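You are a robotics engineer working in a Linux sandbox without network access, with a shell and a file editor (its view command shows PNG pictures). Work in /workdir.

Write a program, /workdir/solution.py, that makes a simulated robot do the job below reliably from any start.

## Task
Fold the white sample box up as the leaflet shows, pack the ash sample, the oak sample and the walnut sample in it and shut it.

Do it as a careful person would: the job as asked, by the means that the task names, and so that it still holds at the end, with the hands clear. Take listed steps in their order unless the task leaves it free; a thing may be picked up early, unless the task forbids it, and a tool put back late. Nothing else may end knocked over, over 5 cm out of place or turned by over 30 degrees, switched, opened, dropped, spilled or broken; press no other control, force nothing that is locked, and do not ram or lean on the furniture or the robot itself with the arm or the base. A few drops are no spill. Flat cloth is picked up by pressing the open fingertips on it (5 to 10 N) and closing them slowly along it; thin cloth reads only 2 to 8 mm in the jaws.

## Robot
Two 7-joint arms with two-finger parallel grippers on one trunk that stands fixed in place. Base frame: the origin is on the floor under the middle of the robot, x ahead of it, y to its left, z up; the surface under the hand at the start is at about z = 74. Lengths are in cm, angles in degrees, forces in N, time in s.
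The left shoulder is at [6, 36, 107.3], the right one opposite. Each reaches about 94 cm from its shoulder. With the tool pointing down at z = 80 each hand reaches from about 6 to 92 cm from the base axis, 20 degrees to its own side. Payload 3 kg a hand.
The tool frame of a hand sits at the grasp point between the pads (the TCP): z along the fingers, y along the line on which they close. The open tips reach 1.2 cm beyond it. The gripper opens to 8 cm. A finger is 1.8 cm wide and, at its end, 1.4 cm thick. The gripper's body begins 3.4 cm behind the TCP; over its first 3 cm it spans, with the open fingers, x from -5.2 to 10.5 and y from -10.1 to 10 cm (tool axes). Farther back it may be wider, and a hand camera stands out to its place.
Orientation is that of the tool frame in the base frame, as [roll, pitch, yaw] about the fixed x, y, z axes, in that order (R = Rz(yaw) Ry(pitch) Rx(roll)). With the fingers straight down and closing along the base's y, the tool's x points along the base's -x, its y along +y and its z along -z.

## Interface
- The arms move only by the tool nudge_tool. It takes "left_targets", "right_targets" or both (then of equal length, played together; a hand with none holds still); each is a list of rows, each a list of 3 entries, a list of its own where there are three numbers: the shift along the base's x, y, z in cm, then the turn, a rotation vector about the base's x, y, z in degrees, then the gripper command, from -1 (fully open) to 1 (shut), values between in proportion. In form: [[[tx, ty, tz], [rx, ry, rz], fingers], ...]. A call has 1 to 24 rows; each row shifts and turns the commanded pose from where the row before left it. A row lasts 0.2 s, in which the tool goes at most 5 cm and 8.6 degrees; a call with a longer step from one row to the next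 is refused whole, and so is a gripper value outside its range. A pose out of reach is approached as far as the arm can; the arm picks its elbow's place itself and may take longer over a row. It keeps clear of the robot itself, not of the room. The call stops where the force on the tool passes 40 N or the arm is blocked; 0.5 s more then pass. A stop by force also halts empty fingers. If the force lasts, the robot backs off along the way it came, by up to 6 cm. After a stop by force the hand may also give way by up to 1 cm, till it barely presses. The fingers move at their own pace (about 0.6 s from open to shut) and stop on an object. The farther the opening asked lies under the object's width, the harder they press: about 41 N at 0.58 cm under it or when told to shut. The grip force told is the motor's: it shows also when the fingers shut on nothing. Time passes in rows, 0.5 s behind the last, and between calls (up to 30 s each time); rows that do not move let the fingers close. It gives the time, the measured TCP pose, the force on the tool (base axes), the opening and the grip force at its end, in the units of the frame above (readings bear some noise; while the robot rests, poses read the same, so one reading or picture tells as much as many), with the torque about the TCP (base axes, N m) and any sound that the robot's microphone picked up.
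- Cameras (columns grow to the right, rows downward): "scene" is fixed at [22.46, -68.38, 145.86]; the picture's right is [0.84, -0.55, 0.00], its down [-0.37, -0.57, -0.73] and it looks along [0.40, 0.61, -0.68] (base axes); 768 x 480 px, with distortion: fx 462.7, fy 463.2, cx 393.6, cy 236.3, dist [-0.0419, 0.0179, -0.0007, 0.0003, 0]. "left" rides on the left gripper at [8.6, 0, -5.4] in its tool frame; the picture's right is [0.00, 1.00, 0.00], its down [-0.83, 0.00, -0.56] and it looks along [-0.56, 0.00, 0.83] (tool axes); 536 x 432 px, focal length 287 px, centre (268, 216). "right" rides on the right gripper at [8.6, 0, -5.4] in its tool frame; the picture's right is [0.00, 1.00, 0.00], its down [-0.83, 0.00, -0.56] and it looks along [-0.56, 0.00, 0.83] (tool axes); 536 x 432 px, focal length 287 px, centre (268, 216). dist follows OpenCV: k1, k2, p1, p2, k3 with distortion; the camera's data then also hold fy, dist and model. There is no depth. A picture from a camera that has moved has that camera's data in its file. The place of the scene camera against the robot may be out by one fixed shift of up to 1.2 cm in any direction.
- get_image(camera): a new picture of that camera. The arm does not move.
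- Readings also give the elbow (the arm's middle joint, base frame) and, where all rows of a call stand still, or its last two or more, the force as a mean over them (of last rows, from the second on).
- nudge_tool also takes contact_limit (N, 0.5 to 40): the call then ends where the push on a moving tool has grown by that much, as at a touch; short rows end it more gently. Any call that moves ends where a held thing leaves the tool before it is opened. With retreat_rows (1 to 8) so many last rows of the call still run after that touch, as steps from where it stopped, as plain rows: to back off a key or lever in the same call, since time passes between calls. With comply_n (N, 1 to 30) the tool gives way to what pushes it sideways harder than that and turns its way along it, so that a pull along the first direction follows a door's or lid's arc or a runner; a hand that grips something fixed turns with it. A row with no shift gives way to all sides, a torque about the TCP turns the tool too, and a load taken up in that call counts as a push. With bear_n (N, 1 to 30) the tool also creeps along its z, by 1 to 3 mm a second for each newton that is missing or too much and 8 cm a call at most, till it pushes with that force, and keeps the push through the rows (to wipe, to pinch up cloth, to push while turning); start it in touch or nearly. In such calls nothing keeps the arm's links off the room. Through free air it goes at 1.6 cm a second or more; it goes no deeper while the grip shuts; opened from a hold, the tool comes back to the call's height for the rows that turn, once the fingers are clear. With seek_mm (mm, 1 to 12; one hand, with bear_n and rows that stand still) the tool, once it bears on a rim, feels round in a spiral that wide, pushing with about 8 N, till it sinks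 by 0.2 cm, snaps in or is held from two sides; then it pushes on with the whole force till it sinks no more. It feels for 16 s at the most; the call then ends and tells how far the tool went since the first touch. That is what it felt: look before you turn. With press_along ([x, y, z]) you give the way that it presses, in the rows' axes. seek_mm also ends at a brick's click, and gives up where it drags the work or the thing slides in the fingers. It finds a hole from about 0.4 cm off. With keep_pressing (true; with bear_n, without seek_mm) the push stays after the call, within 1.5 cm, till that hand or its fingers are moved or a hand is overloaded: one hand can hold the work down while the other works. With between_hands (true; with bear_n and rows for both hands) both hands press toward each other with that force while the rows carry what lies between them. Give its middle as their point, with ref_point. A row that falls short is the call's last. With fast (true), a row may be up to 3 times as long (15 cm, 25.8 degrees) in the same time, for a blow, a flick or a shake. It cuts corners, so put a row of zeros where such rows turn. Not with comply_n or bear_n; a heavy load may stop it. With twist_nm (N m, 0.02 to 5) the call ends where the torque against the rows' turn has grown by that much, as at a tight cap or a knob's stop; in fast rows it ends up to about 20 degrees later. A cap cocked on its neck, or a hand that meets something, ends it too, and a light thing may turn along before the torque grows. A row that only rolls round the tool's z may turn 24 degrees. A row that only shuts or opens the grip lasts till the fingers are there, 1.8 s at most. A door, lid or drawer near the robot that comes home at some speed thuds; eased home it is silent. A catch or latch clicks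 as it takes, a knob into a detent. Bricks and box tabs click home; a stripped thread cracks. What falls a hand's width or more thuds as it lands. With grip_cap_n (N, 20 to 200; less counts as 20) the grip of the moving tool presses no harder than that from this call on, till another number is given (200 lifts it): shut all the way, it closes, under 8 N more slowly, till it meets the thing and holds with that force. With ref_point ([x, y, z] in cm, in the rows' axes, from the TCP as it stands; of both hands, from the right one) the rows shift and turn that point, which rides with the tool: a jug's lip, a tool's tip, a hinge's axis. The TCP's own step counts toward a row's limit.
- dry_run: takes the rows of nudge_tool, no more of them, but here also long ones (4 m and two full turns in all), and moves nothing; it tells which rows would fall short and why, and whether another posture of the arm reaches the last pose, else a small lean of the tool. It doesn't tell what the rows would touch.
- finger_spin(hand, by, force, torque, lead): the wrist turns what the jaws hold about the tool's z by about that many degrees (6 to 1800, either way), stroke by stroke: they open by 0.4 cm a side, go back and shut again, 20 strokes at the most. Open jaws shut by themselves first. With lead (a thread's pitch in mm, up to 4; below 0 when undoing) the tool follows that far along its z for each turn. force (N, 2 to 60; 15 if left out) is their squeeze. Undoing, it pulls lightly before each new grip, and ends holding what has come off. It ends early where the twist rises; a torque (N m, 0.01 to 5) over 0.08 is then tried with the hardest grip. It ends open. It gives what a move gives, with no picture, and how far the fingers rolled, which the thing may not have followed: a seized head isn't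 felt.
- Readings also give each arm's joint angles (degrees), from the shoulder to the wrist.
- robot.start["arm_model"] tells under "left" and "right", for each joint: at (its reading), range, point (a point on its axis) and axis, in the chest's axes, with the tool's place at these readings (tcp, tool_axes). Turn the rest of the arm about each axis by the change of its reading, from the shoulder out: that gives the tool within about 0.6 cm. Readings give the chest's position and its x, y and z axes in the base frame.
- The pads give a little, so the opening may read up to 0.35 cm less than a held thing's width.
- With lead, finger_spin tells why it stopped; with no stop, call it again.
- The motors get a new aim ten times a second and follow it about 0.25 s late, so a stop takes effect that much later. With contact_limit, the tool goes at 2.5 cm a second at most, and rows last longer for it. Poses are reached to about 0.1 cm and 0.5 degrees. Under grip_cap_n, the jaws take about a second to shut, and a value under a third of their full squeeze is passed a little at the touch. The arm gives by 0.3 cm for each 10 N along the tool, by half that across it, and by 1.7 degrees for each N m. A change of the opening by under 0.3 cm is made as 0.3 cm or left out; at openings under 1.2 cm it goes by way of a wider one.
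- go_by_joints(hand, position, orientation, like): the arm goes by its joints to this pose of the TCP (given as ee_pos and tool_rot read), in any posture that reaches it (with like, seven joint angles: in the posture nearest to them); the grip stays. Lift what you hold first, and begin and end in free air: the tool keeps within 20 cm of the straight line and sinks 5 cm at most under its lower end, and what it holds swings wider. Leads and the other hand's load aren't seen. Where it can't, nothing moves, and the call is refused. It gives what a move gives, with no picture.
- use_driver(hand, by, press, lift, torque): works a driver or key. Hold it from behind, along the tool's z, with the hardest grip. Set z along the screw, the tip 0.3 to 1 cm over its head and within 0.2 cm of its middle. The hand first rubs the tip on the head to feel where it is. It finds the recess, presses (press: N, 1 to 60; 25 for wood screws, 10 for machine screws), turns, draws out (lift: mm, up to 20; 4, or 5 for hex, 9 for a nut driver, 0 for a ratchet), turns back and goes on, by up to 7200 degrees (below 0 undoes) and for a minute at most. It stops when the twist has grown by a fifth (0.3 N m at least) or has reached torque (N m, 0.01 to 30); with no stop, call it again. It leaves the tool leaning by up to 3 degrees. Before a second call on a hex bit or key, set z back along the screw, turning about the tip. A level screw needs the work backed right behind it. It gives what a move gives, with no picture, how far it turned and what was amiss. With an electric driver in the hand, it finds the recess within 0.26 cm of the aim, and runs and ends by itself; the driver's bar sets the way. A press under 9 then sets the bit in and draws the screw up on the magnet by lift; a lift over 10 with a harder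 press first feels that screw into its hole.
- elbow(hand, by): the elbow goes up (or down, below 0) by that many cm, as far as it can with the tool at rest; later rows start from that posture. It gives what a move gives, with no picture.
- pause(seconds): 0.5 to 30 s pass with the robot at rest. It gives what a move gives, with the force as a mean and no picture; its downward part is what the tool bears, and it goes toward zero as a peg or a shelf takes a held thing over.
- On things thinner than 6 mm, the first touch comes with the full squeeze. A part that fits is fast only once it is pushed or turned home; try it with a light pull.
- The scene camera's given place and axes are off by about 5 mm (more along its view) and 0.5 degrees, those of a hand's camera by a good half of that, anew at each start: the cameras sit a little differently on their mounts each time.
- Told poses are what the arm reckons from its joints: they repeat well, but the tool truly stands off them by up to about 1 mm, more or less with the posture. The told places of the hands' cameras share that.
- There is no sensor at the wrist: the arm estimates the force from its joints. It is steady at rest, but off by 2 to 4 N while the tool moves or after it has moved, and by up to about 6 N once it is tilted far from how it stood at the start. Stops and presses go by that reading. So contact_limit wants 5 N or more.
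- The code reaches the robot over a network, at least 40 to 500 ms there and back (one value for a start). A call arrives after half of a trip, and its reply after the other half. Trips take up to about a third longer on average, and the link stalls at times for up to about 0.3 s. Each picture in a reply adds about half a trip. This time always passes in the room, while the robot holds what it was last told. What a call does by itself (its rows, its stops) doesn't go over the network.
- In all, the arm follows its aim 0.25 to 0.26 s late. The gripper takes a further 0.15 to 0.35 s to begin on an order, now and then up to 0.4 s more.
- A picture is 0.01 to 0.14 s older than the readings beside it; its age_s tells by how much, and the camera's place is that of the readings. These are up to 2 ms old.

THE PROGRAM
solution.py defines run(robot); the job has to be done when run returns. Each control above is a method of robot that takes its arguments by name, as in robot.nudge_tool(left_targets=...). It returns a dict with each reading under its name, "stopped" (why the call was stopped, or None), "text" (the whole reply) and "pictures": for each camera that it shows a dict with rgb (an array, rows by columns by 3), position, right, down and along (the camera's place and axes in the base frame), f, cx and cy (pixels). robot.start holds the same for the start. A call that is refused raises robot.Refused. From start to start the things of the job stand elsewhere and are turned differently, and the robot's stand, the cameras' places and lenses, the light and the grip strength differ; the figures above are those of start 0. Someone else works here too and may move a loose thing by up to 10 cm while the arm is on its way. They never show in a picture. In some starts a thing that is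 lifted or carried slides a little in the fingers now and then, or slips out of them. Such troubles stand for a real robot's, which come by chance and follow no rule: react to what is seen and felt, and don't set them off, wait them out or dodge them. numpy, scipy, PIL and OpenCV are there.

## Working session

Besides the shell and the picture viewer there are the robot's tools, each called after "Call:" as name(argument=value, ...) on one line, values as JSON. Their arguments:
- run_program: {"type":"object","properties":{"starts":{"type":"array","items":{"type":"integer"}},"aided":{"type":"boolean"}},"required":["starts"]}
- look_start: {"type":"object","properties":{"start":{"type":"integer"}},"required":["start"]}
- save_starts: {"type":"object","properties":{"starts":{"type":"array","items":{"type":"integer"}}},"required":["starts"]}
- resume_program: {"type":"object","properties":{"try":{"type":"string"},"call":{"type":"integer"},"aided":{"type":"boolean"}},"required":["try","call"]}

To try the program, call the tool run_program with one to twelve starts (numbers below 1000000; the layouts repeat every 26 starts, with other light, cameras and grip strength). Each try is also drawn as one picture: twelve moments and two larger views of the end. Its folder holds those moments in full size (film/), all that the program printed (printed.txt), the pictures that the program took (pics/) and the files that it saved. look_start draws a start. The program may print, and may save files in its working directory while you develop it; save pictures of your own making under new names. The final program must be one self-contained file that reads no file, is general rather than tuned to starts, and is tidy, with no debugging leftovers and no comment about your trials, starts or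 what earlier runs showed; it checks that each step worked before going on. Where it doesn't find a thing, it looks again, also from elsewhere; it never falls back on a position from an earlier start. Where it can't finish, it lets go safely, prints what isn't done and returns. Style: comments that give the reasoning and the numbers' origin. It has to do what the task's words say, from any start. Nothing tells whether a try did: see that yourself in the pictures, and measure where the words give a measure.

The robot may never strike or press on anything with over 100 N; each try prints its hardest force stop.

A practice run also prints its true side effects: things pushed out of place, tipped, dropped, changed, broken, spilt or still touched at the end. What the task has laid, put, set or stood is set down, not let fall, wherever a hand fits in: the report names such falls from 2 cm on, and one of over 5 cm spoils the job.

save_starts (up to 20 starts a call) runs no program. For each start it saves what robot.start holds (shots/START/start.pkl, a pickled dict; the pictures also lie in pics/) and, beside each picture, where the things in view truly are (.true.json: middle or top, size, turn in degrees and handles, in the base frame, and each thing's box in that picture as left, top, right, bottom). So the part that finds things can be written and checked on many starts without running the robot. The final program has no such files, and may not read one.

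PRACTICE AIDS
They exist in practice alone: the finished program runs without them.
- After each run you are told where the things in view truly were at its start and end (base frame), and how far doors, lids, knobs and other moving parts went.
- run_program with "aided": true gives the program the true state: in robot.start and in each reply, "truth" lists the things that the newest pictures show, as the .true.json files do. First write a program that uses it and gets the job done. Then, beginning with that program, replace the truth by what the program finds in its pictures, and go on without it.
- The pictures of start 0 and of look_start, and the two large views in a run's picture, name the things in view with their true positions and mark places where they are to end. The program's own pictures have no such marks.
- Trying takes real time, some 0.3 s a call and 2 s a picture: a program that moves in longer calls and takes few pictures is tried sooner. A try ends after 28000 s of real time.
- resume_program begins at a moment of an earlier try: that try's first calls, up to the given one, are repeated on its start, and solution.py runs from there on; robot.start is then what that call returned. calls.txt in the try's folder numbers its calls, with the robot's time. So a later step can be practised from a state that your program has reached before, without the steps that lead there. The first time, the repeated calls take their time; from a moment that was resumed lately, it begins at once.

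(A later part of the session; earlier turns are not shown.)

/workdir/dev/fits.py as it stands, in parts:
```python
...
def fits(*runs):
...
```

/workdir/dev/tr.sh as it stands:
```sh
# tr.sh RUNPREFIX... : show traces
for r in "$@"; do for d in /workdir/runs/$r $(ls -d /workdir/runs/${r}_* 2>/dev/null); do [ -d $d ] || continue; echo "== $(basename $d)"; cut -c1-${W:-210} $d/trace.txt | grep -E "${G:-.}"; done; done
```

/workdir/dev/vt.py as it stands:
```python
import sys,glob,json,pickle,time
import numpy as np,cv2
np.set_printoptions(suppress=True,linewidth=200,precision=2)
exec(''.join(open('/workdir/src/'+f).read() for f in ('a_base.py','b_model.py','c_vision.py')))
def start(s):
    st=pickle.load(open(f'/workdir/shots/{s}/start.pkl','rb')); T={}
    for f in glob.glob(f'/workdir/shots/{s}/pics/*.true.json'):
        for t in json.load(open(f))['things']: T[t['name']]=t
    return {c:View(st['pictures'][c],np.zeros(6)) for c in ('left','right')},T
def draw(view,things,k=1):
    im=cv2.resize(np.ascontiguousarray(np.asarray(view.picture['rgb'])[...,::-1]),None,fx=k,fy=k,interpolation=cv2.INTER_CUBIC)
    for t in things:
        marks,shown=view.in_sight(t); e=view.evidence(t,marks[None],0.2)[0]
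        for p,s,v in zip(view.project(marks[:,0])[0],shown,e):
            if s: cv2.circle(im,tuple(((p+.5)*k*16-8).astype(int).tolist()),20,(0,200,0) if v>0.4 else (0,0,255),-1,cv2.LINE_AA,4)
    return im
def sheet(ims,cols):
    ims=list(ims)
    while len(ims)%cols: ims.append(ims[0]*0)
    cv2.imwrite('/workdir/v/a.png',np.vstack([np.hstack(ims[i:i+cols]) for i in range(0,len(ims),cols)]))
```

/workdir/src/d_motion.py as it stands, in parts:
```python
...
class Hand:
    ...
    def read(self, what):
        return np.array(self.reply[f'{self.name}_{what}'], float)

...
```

```bash
cd /workdir; G='fit|##' W=170 sh dev/tr.sh 044 046 047 049
```

```text
== 044_start1
[0 0s] ## survey
[15 17s] ## clear_table
[20 28s] samples [46.  34.  96.1] fit 1.00 a err [-0.1 -0.1  0.1]; [ 53.4  22.4 162.7] fit 0.98 o err [-0.1 -0.  -0.3] cpu 1.1
[23 33s] samples [82.9 23.4 79.8] fit 0.90 w err [-0.3 -0.6 -0.2] cpu 1.1
[26 39s] samples [ 53.3  22.4 162.6] fit 1.00 o err [-0.2  0.  -0.4] cpu 0.4
[35 52s] samples [ 48.2  14.6 158.4] fit 1.00 o err [-0.1  0.   0.4]; [46.  34.  96.1] fit 1.00 a err [-0.1 -0.1  0.1] cpu 1.1
[38 57s] samples [82.9 23.9 80. ] fit 1.00 w err [-0.3 -0.1  0. ] cpu 1.0
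[41 62s] samples [ 48.3  14.6 158.2] fit 1.00 o err [-0.  -0.   0.2] cpu 0.4
[54 82s] samples [55.9 23.   0.2] fit 1.00 o err [-0.2  0.   0.2]; [46. 34. 96.] fit 1.00 a err [-0.1 -0.1 -0. ] cpu 1.0
[57 87s] samples [83.  23.9 80.2] fit 1.00 w err [-0.2 -0.1  0.2] cpu 1.1
[60 93s] samples [83.3 24.  80.7] fit 0.83 w err [ 0.1 -0.   0.7] cpu 0.4
[73 115s] samples [55.9 23.   0.3] fit 1.00 o err [-0.2 -0.   0.3]; [46. 34. 96.] fit 1.00 a err [-0.1 -0.1 -0. ]; [67.3 25.4 89.5] fit 0.93 w err [-0.2 -0.1 -0.5] cpu 1.
[75 120s] ## place_blank
[80 124s] fit ok ag 0.92 [ 66.1  -1.6 -47.3] err [-0.11 -0.44 -0.3 ]  cpu 0.2
[99 163s] fit ok ag 0.93 [ 58.2  -8.3 -22.7] err [-0.18 -0.47 -0.23]  cpu 0.2
[117 196s] fit ok ag 0.93 [52.2 -7.4 -7.2] err [-0.13 -0.45 -0.32]  cpu 0.2
[129 214s] fit ok ag 0.92 [53.7 -7.5 -6.9] err [-0.17 -0.45 -0.25]  cpu 0.2
[141 232s] fit ok ag 0.93 [56.3 -7.5 -3.4] err [-0.16 -0.47 -0.24]  cpu 0.2
[153 251s] fit ok ag 0.93 [56.2 -4.6 -1.1] err [-0.17 -0.49 -0.12]  cpu 0.2
[153 251s] ## calibrate
[171 275s] ## fold_sides
[183 297s] fit ok ag 0.99 [56.4 -4.2 -1. ] err [-0.01  0.01 -0.01] FS=1/0(0.97)  cpu 0.4
[208 338s] fit ok ag 0.71 [56.2 -4.3 -2.1] err [ 0.04 -0.03 -0.14] FS=33/31(0.45)  cpu 0.3
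[240 390s] fit ok ag 0.72 [56.8 -4.2 -0.2] err [ 0.04 -0.   -0.19] NS=27/27(1.00)  cpu 0.4
[252 405s] fit ok ag 0.72 [56.8 -4.1 -0.2] err [ 0.07 -0.04 -0.06] FS=33/31(0.45)  cpu 0.3
[266 441s] fit ok ag 0.65 [56.6 -4.2 -0.6] err [-0.01 -0.   -0.14] FS=82/83(0.39)  cpu 0.4
[280 476s] fit ok ag 0.48 [56.8 -4.2 -0.4] err [ 0.11 -0.04 -0.41] NS=82/83(0.39)  cpu 0.4
[280 476s] ## fold_ears
[293 504s] fit ok ag 0.47 [56.7 -4.2 -0.4] err [ 0.01 -0.02 -0.36] FS=2/76(0.38) FBE=69/86(0.00)  cpu 0.5
[306 533s] fit ok ag 0.47 [56.8 -4.3 -0.4] err [ 0.14 -0.1  -0.28] NS=120/77(0.16) NBE=-2/86(0.47)  cpu 0.4
[319 551s] fit ok ag 0.44 [56.9 -4.7 -0.1] err [ 0.15 -0.46  0.04] FS=75/76(0.39) FFE=-1/-1(0.67)  cpu 0.4
[332 579s] fit ok ag 0.50 [56.9 -4.6  0.2] err [ 0.17 -0.43  0.17] FS=77/77(0.52) FFE=87/88(0.55)  cpu 0.5
[345 609s] fit ok ag 0.53 [56.9 -4.5  0.2] err [ 0.23 -0.35  0.24] NS=76/77(0.48) NFE=85/86(0.55)  cpu 0.5
[345 609s] ## fold_front
[355 621s] fit ok ag 0.42 [57.  -4.4  0.3] err [ 0.13 -0.35 -0.05] FW=1/0(1.00) WT=-2/-0(0.00) IW=11(0.86) ~NS=77/90  cpu 0.5
[380 672s] fit ok ag 0.37 [57.  -4.5  0.3] err [ 0.13 -0.29  0.02] FW=4/0(0.36) WT=-41/-0(0.05) IW=38(0.54)  cpu 0.5
[404 722s] fit ok ag 0.34 [57.  -4.5  0.3] err [ 0.12 -0.27  0.  ] FW=1/0(1.00) WT=80/-0(0.05) IW=96(0.15)  cpu 0.5
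[428 771s] fit ok ag 0.31 [57.  -4.5  0.2] err [ 0.14 -0.29 -0.1 ] FW=90/0(0.23) WT=-0/-0(0.35) IW=72(0.24)  cpu 0.6
[453 821s] fit ok ag 0.32 [57.  -4.5  0.1] err [ 0.14 -0.3  -0.2 ] FW=90/0(0.23) WT=-0/-0(0.30) IW=73(0.26)  cpu 0.6
[477 871s] fit ok ag 0.32 [57.  -4.5  0.2] err [ 0.15 -0.31 -0.34] FW=90/0(0.25) WT=-1/-0(0.30) IW=72(0.26)  cpu 0.5
[502 922s] fit ok ag 0.32 [57.1 -4.5  0.1] err [ 0.05 -0.31 -0.43] FW=91/0(0.25) WT=-6/-0(0.38) IW=100(0.22)  cpu 0.4
[510 934s] ## end
== 044_start18
[0 0s] ## survey
[15 20s] ## clear_table
[20 33s] samples [62.1 22.7 89. ] fit 1.00 a err [-0.5  0.5 -0. ]; [69.8 26.7 90.1] fit 0.95 o err [-0.5  0.5  0.1] cpu 1.0
[23 37s] samples [91.6 29.9 60.5] fit 1.00 w err [-0.5  0.5 -0.5]; [69.8 26.7 90.3] fit 0.98 o err [-0.5  0.5  0.3] cpu 1.1
[26 43s] samples [62.8 22.3 89. ] fit 1.00 a err [0.2 0.1 0. ] cpu 0.4
[39 66s] samples [59.4 29.7 90.5] fit 1.00 a err [-0.5  0.4  0.5]; [69.8 26.7 90.2] fit 0.93 o err [-0.5  0.5  0.2] cpu 1.0
[42 71s] samples [91.6 29.9 60.6] fit 0.95 w err [-0.5  0.5 -0.4]; [69.8 26.7 90.3] fit 0.88 o err [-0.5  0.5  0.3] cpu 1.1
[45 77s] samples [70.5 26.3 90.3] fit 1.00 o err [0.2 0.1 0.3] cpu 0.4
[58 99s] samples [59.4 29.8 90.3] fit 1.00 a err [-0.5  0.5  0.3]; [67.5 29.7 90.5] fit 0.92 o err [-0.5  0.5  0.5] cpu 1.0
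[61 103s] samples [91.6 29.9 60.3] fit 1.00 w err [-0.5  0.5 -0.7]; [67.4 29.7 90.5] fit 0.97 o err [-0.6  0.5  0.5] cpu 1.0
[63 109s] ## place_blank
[68 114s] fit ok ag 0.91 [70.3 -6.2 17.1] err [ 0.07 -0.72 -0.46]  cpu 0.2
[81 149s] fit ok ag 0.90 [67.7 -7.4  2.3] err [ 0.08 -0.76 -0.11]  cpu 0.2
[93 172s] fit ok ag 0.90 [67.5 -0.9  2. ] err [ 0.03 -0.67 -0.11]  cpu 0.2
[105 196s] fit ok ag 0.89 [65.1 -0.8 -1.2] err [ 0.08 -0.73 -0.26]  cpu 0.2
[105 196s] ## calibrate
[123 226s] ## fold_sides
[135 251s] fit ok ag 1.00 [65.2 -0.2 -1.2] err [ 0.06  0.03 -0.22] FS=-0/0(1.00)  cpu 0.4
[160 298s] fit ok ag 0.72 [65.  -0.3 -2.2] err [-0.03  0.04  0.08] FS=33/32(0.45)  cpu 0.4
[176 332s] fit ok ag 0.56 [65.4 -0.2 -1.2] err [ 0.12  0.03 -0.05] NS=32/30(0.45)  cpu 0.4
[188 352s] fit ok ag 0.70 [65.4 -0.2 -1.2] err [ 0.1   0.02 -0.06] FS=34/32(0.45)  cpu 0.3
[202 390s] fit ok ag 0.61 [65.3 -0.2 -1.5] err [ 0.02 -0.03  0.16] FS=82/82(0.39)  cpu 0.3
[216 430s] fit ok ag 0.43 [65.5 -0.2 -1. ] err [ 0.11 -0.02 -0.07] NS=82/83(0.40)  cpu 0.4
[216 430s] ## fold_ears
[229 462s] fit ok ag 0.42 [65.5 -0.3 -1.4] err [ 0.06  0.02 -0.26] FS=-2/75(0.34) FBE=53/87(0.00)  cpu 0.5
[242 495s] fit ok ag 0.50 [65.5 -0.3 -1.2] err [ 0.09 -0.01 -0.1 ] NS=76/76(0.52) NBE=85/86(0.50)  cpu 0.5
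[255 517s] fit ok ag 0.43 [65.4 -0.8 -1.2] err [ 0.03 -0.49 -0.2 ] FS=74/75(0.41) FFE=-1/-1(0.67)  cpu 0.4
[268 549s] fit ok ag 0.50 [65.4 -0.7 -0.7] err [ 0.05 -0.53  0.06] FS=76/77(0.53) FFE=87/89(0.68)  cpu 0.4
[281 582s] fit ok ag 0.54 [65.6 -0.7 -0.8] err [ 0.11 -0.48  0.34] NS=75/77(0.42) NFE=87/88(0.68)  cpu 0.5
[281 582s] ## fold_front
[291 598s] fit ok ag 0.44 [65.6 -0.5 -0.6] err [ 0.11 -0.43  0.03] FW=2/0(1.00) WT=-0/-0(0.00) IW=8(0.83) ~NS=77/90  cpu 0.6
[315 653s] fit ok ag 0.55 [65.5 -0.5 -0.5] err [ 0.03 -0.42  0.11] FW=-1/0(1.00) WT=-1/-0(0.00) IW=11(0.95)  cpu 0.5
[339 708s] fit ok ag 0.54 [65.5 -0.5 -0.5] err [ 0.03 -0.44  0.01] FW=-0/0(1.00) WT=-1/-0(0.00) IW=10(0.95)  cpu 0.5
[364 765s] fit ok ag 0.55 [65.6 -0.6 -0.5] err [ 0.07 -0.47 -0.18] FW=-1/0(1.00) WT=-2/-0(0.00) IW=11(0.95)  cpu 0.6
[389 821s] fit ok ag 0.57 [65.6 -0.6 -0.5] err [-0.03 -0.4  -0.18] FW=-0/0(1.00) WT=-1/-0(0.00) IW=10(0.98)  cpu 0.6
[414 877s] fit ok ag 0.38 [65.6 -0.6 -0.5] err [-0.02 -0.44 -0.05] FW=3/0(0.36) WT=-33/-0(0.05) IW=33(0.54)  cpu 0.5
[438 933s] fit ok ag 0.37 [65.6 -0.6 -0.4] err [-0.03 -0.37  0.1 ] FW=3/0(1.00) WT=19/0(0.10) IW=40(0.14)  cpu 0.4
[446 949s] ## end
== 046_start18
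[281 583s] ## fold_front
[291 597s] fit ok ag 0.46 [65.5 -0.3 -0.7] err [-0.04 -0.21  0.14] FW=2/0(1.00) WT=-6/-0(0.00) IW=1(1.00) ~NS=77/90  cpu 0.5
[313 639s] fit ok ag 0.47 [65.5 -0.3 -0.7] err [-0.16 -0.22 -0.02] FW=46/44(0.38) WT=-3/1(0.00) IW=0/1(0.98)  cpu 0.5
[363 702s] fit ok ag 0.32 [65.1 -1.2 -0.1] err [-0.63  1.29 -0.15] FW=64/51(0.07) WT=2/49(0.05) IW=102/10(0.71) ~FS=90/82 ~NS=90/83  cpu 0.6
[371 714s] fit ok ag 0.47 [65.8 -1.   0.2] err [0.08 1.42 0.21] FW=70/51(0.96) WT=27/49(0.00) IW=10/10(0.52) ~NS=83/90  cpu 0.7
[421 778s] fit ok ag 0.44 [65.3 -2.3  0.8] err [-0.16 -0.06 -0.17] FW=96/90(0.58) WT=30/70(0.21) IW=157/109(0.53)  cpu 0.7
[421 778s] ## end
== 047_start18
[313 640s] ## fold_front
[366 708s] fit ok ag 0.45 [61.4 -0.3 -0.6] err [ 0.05  0.01 -0.09] FW=94/90(0.59) WT=47/70(0.24) IW=142/108(0.54)  cpu 2.3
[366 708s] ## end
== 049_start18
[313 640s] ## fold_front
[338 690s] fit ok ag 0.46 [65.6 -0.5 -0.5] err [-0.1   0.03  0.12] FW=93/89(0.61) WT=56/87(0.22) IW=133/92(0.53)  cpu 0.8
[338 690s] ## fold_lid_rims
[345 700s] fit ok ag 0.83 [65.6 -0.5 -0.6] err [-0.05 -0.03 -0.07]  cpu 0.5
[356 720s] fit ok ag 0.72 [65.8 -0.6 -0.6] err [-0.11 -0.05 -0.08] FWG=4/0(1.00)  cpu 0.5
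[388 792s] fit ok ag 0.65 [66.1 -0.9 -1.9] err [-0.09 -0.11 -0.08] FWG=91/90(0.51)  cpu 0.5
[399 810s] fit ok ag 0.63 [66.1 -1.  -1.7] err [-0.2  -0.08 -0.08] NWG=-3/0(1.00)  cpu 0.5
[415 854s] fit ok ag 0.57 [66.5 -1.  -1.4] err [-0.03 -0.13 -0.23] NWG=89/90(0.44)  cpu 0.6
[441 915s] fit ok ag 0.49 [66.4 -1.  -1.3] err [-0.12 -0.06  0.2 ] FL=59/58(0.55)  cpu 0.5
[441 915s] ## raise_back
[452 932s] fit FAIL ag 0.44 [66.4 -1.  -1.3] err [-0.02 -0.16  0.03] BW=-0/-0(1.00) LID=0/0(0.43)  cpu 2.8
[467 970s] fit ok ag 0.44 [66.5 -0.9 -1.2] err [ 0.07 -0.08  0.05] BW=15/17(1.00) LID=1/-3(0.41) TILT 1 cpu 0.7
[481 999s] fit ok ag 0.51 [66.5 -1.  -1.4] err [ 0.12 -0.22 -0.16] BW=18/19(1.00) LID=1/-2(0.49) TILT 1 cpu 0.7
[495 1028s] fit ok ag 0.33 [66.6 -1.3 -2.2] err [ 0.23 -0.46 -1.09] BW=31/21(0.46) LID=5/-2(0.45)  cpu 0.7
[509 1057s] fit ok ag 0.34 [66.6 -1.2 -1.9] err [ 0.16 -0.44 -0.79] BW=25/22(1.00) LID=13/-2(0.41)  cpu 0.7
[523 1086s] fit ok ag 0.37 [66.5 -1.2 -1.8] err [ 0.1  -0.38 -0.51] BW=15/22(0.79) LID=11/-2(0.27)  cpu 0.7
[525 1092s] ## pack
[530 1100s] samples [59.7 29.3 90.2] fit 1.00 a err [-0.2 -0.   0.2]; [67.8 29.2 90.5] fit 0.90 o err [-0.2 -0.   0.5] cpu 0.9
[533 1104s] samples [92.  29.4 60.4] fit 0.98 w err [-0.1 -0.  -0.6]; [67.8 29.2 90.3] fit 0.97 o err [-0.2 -0.   0.3] cpu 0.9
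[536 1110s] samples [59.8 29.1 90.1] fit 1.00 a err [-0.1 -0.2  0.1] cpu 0.4
[552 1138s] fit ok ag 0.41 [66.3 -1.  -1.2] err [-0.07 -0.2   0.12]  cpu 0.4
[553 1138s] samples [70.3 -2.2 88.5] fit 0.97 a err [ 0.1 -0.4  0.5] cpu 0.4
[557 1146s] samples [70.2 -2.1 88.7] fit 0.97 a err [ 0.  -0.3  0.7]; [67.8 29.2 90.5] fit 0.87 o err [-0.2  0.   0.5] cpu 0.9
[560 1150s] samples [91.9 29.3 60.2] fit 0.98 w err [-0.2 -0.1 -0.8]; [70.1 -1.9 88.6] fit 0.97 a err [-0.1 -0.1  0.6]; [67.8 29.1 90.3] fit 0.93 o err [-0.2 -0.1  0.3] c
[563 1156s] samples [67.9 29.  90.2] fit 1.00 o err [-0.1 -0.2  0.2] cpu 0.4
[579 1183s] fit ok ag 0.45 [66.3 -1.  -1.2] err [-0.11 -0.23  0.13]  cpu 0.5
[580 1183s] samples [62.4 -1.8 88.7] fit 1.00 o err [-0.3 -0.4 -0.3] cpu 0.6
[584 1191s] samples [62.7 -1.6 88.8] fit 1.00 o err [-0.  -0.2 -0.2]; [70.2 -2.1 88.6] fit 0.97 a err [ 0.  -0.3  0.6] cpu 1.0
[587 1196s] samples [92.  29.4 60.5] fit 0.98 w err [-0.1 -0.  -0.5]; [70.2 -1.9 88.5] fit 0.97 a err [-0.  -0.1  0.5]; [62.6 -0.9 88.7] fit 0.93 o err [-0.1  0.5 -0.3] c
[597 1209s] fit ok ag 0.43 [66.3 -1.  -1.2] err [-0.09 -0.22  0.12]  cpu 0.5
[598 1209s] samples [62.7 -1.7 88.7] fit 1.00 o err [ 0.  -0.3 -0.3]; [70.3 -2.2 88.5] fit 1.00 a err [ 0.1 -0.4  0.5] cpu 0.5
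[611 1229s] fit ok ag 0.40 [66.3 -1.  -1.2] err [-0.11 -0.23  0.08]  cpu 0.4
[612 1229s] samples [60.1 -1.7 88.9] fit 1.00 o err [-0.3 -0.4 -0.1] cpu 0.4
[616 1237s] samples [72.4 -2.2 89.5] fit 1.00 a err [ 0.2 -0.4 -0.5]; [60.4  0.  89.3] fit 0.87 o err [0.  1.3 0.3] cpu 1.3
[619 1242s] samples [72.1 -2.  90. ] fit 1.00 a err [-0.1 -0.2  0. ]; [91.9 29.4 60.3] fit 1.00 w err [-0.2 -0.  -0.7] cpu 1.4
[629 1256s] fit ok ag 0.41 [66.3 -1.  -1.2] err [-0.08 -0.2   0.12]  cpu 0.5
[630 1256s] samples [60.4 -1.7 89.1] fit 1.00 o err [-0.  -0.4  0.1]; [72.4 -2.2 89.7] fit 1.00 a err [ 0.2 -0.4 -0.3] cpu 0.5
[634 1264s] samples [72.3 -2.1 89.6] fit 1.00 a err [ 0.1 -0.3 -0.4]; [60.4 -0.8 89.4] fit 0.93 o err [-0.   0.5  0.4] cpu 1.2
[637 1268s] samples [72.2 -2.  90. ] fit 1.00 a err [-0.  -0.2 -0. ]; [92.  29.4 60.3] fit 0.98 w err [-0.1 -0.  -0.7] cpu 1.3
[650 1294s] fit ok ag 0.43 [66.3 -1.  -1.2] err [-0.13 -0.22  0.08]  cpu 0.5
[651 1294s] samples [60.4 -1.7 88.9] fit 1.00 o err [-0.  -0.4 -0.1]; [72.4 -2.2 89.7] fit 1.00 a err [ 0.2 -0.4 -0.3] cpu 0.6
[655 1302s] samples [72.4 -2.2 89.5] fit 1.00 a err [ 0.2 -0.4 -0.5]; [80.2 29.4 60.6] fit 1.00 w err [-0.1  0.1 -0.4]; [60.4 -0.9 89.1] fit 0.93 o err [-0.   0.4  0.1] c
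[665 1318s] fit ok ag 0.41 [66.3 -1.  -1.2] err [-0.11 -0.2   0.13]  cpu 0.5
[666 1318s] samples [60.4 -1.7 88.8] fit 1.00 o err [-0.  -0.4 -0.2]; [72.4 -2.2 89.7] fit 1.00 a err [ 0.2 -0.4 -0.3] cpu 0.5
[670 1326s] samples [80.2 29.3 60.8] fit 1.00 w err [-0.1  0.  -0.2]; [72.4 -2.2 89.8] fit 1.00 a err [ 0.2 -0.4 -0.2]; [60.4 -0.8 89.1] fit 0.93 o err [0.  0.5 0.1] cpu 
[680 1341s] fit ok ag 0.41 [66.3 -1.  -1.2] err [-0.1  -0.21  0.09]  cpu 0.4
[681 1341s] samples [60.4 -1.7 89.3] fit 1.00 o err [-0.  -0.4  0.3]; [72.3 -2.2 89.7] fit 1.00 a err [ 0.1 -0.4 -0.3] cpu 0.6
[685 1350s] samples [72.4 -2.1 89.6] fit 1.00 a err [ 0.2 -0.3 -0.4]; [80.2 29.4 60.3] fit 1.00 w err [-0.1  0.1 -0.7]; [60.4 -0.8 89. ] fit 0.93 o err [-0.   0.5  0. ] c
[695 1364s] fit ok ag 0.42 [66.3 -1.  -1.3] err [-0.13 -0.19  0.03]  cpu 0.5
[696 1364s] samples [60.4 -1.7 89. ] fit 1.00 o err [-0.  -0.4 -0. ]; [72.4 -2.2 89.7] fit 1.00 a err [ 0.2 -0.4 -0.3] cpu 0.5
[700 1372s] samples [72.3 -2.2 89.7] fit 1.00 a err [ 0.1 -0.4 -0.3]; [80.1 29.3 60.6] fit 1.00 w err [-0.2  0.  -0.4]; [60.4  0.  89.6] fit 0.92 o err [-0.   1.3  0.6] c
[703 1380s] samples [80.1 29.1 60.9] fit 0.83 w err [-0.2 -0.2 -0.1] cpu 0.5
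[719 1410s] fit ok ag 0.44 [66.3 -1.1 -1.2] err [-0.09 -0.25  0.09]  cpu 0.5
[720 1410s] samples [60.1 -1.8 88.8] fit 1.00 o err [-0.3 -0.5 -0.2]; [66.1 -1.9 88.3] fit 1.00 w err [-0.2 -0.5  0.3]; [72.1 -2.2 89.5] fit 0.97 a err [-0.1 -0.4 -0.5] c
[720 1410s] ## shut
[740 1464s] fit ok ag 0.49 [66.6 -1.  -0.7] err [-0.01 -0.22  0.22] LID=90/33(0.20) ~BW=90/11 ~FL=90/58  cpu 0.6
[747 1471s] fit ok ag 0.41 [66.5 -0.9 -1. ] err [-0.11 -0.1  -0.04] BW=8(0.23) LID=121/33(0.30)  cpu 0.8
[767 1526s] fit ok ag 0.50 [66.7 -0.8 -0.4] err [ 0.   -0.23  0.06] LID=90(0.20) ~BW=90/10 ~FL=90/58  cpu 0.6
[771 1534s] ## end
```

```bash
cd /workdir; cat > /tmp/a.py <<'E'
exec(open('/workdir/dev/fits.py').read())
F=fits('044_start18','046','049')
for i,f in enumerate(F): print(i,f['run'],f['call'],f['panels'],len(f['views']))
sel=[f for f in F if (f['run'][:3],f['call']) in (('044',229),('046',363),('049',338))]
sheet([draw(v,[f['true']],1.6)[:470] for f in sel for v in f['views']],2)
E
python3 /tmp/a.py | tr '\n' ';' | cut -c1-2500
```

```text
0 044_start18 68 () 1;1 044_start18 81 () 1;2 044_start18 93 () 1;3 044_start18 105 () 1;4 044_start18 135 ('far side',) 2;5 044_start18 160 ('far side',) 2;6 044_start18 176 ('near side',) 2;7 044_start18 188 ('far side',) 2;8 044_start18 202 ('far side',) 2;9 044_start18 216 ('near side',) 2;10 044_start18 229 ('far side', 'far back ear') 2;11 044_start18 242 ('near side', 'near back ear') 2;12 044_start18 255 ('far side', 'far front ear') 2;13 044_start18 268 ('far side', 'far front ear') 2;14 044_start18 281 ('near side', 'near front ear') 2;15 044_start18 291 ('front wall', 'wall top', 'inner wall') 2;16 044_start18 315 ('front wall', 'wall top', 'inner wall') 2;17 044_start18 339 ('front wall', 'wall top', 'inner wall') 2;18 044_start18 364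 ('front wall', 'wall top', 'inner wall') 2;19 044_start18 389 ('front wall', 'wall top', 'inner wall') 2;20 044_start18 414 ('front wall', 'wall top', 'inner wall') 2;21 044_start18 438 ('front wall', 'wall top', 'inner wall') 2;22 046_start18 291 ('front wall', 'wall top', 'inner wall') 2;23 046_start18 313 ('front wall', 'wall top', 'inner wall') 2;24 046_start18 363 ('front wall', 'wall top', 'inner wall') 2;25 046_start18 371 ('front wall', 'wall top', 'inner wall') 2;26 046_start18 421 ('front wall', 'wall top', 'inner wall') 2;27 049_start18 338 ('front wall', 'wall top', 'inner wall') 2;28 049_start18 345 () 2;29 049_start18 356 ('far wing',) 2;30 049_start18 388 ('far wing',) 2;31 049_start18 399 ('near wing',) 2;32 049_start18 415 ('near wing',) 2;33 049_start18 441 ('flap',) 2;34 049_start18 452 ('back wall', 'lid') 2;35 049_start18 467 ('back wall', 'lid') 2;36 049_start18 481 ('back wall', 'lid') 2;37 049_start18 495 ('back wall', 'lid') 2;38 049_start18 509 ('back wall', 'lid') 2;39 049_start18 523 ('back wall', 'lid') 2;40 049_start18 552 () 2;41 049_start18 579 () 2;42 049_start18 597 () 2;43 049_start18 611 () 2;44 049_start18 629 () 2;45 049_start18 650 () 2;46 049_start18 665 () 2;47 049_start18 680 () 2;48 049_start18 695 () 2;49 049_start18 719 () 2;50 049_start18 740 ('lid',) 2;51 049_start18 747 ('back wall', 'lid') 2;52 049_start18 767 ('lid',) 2;
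```

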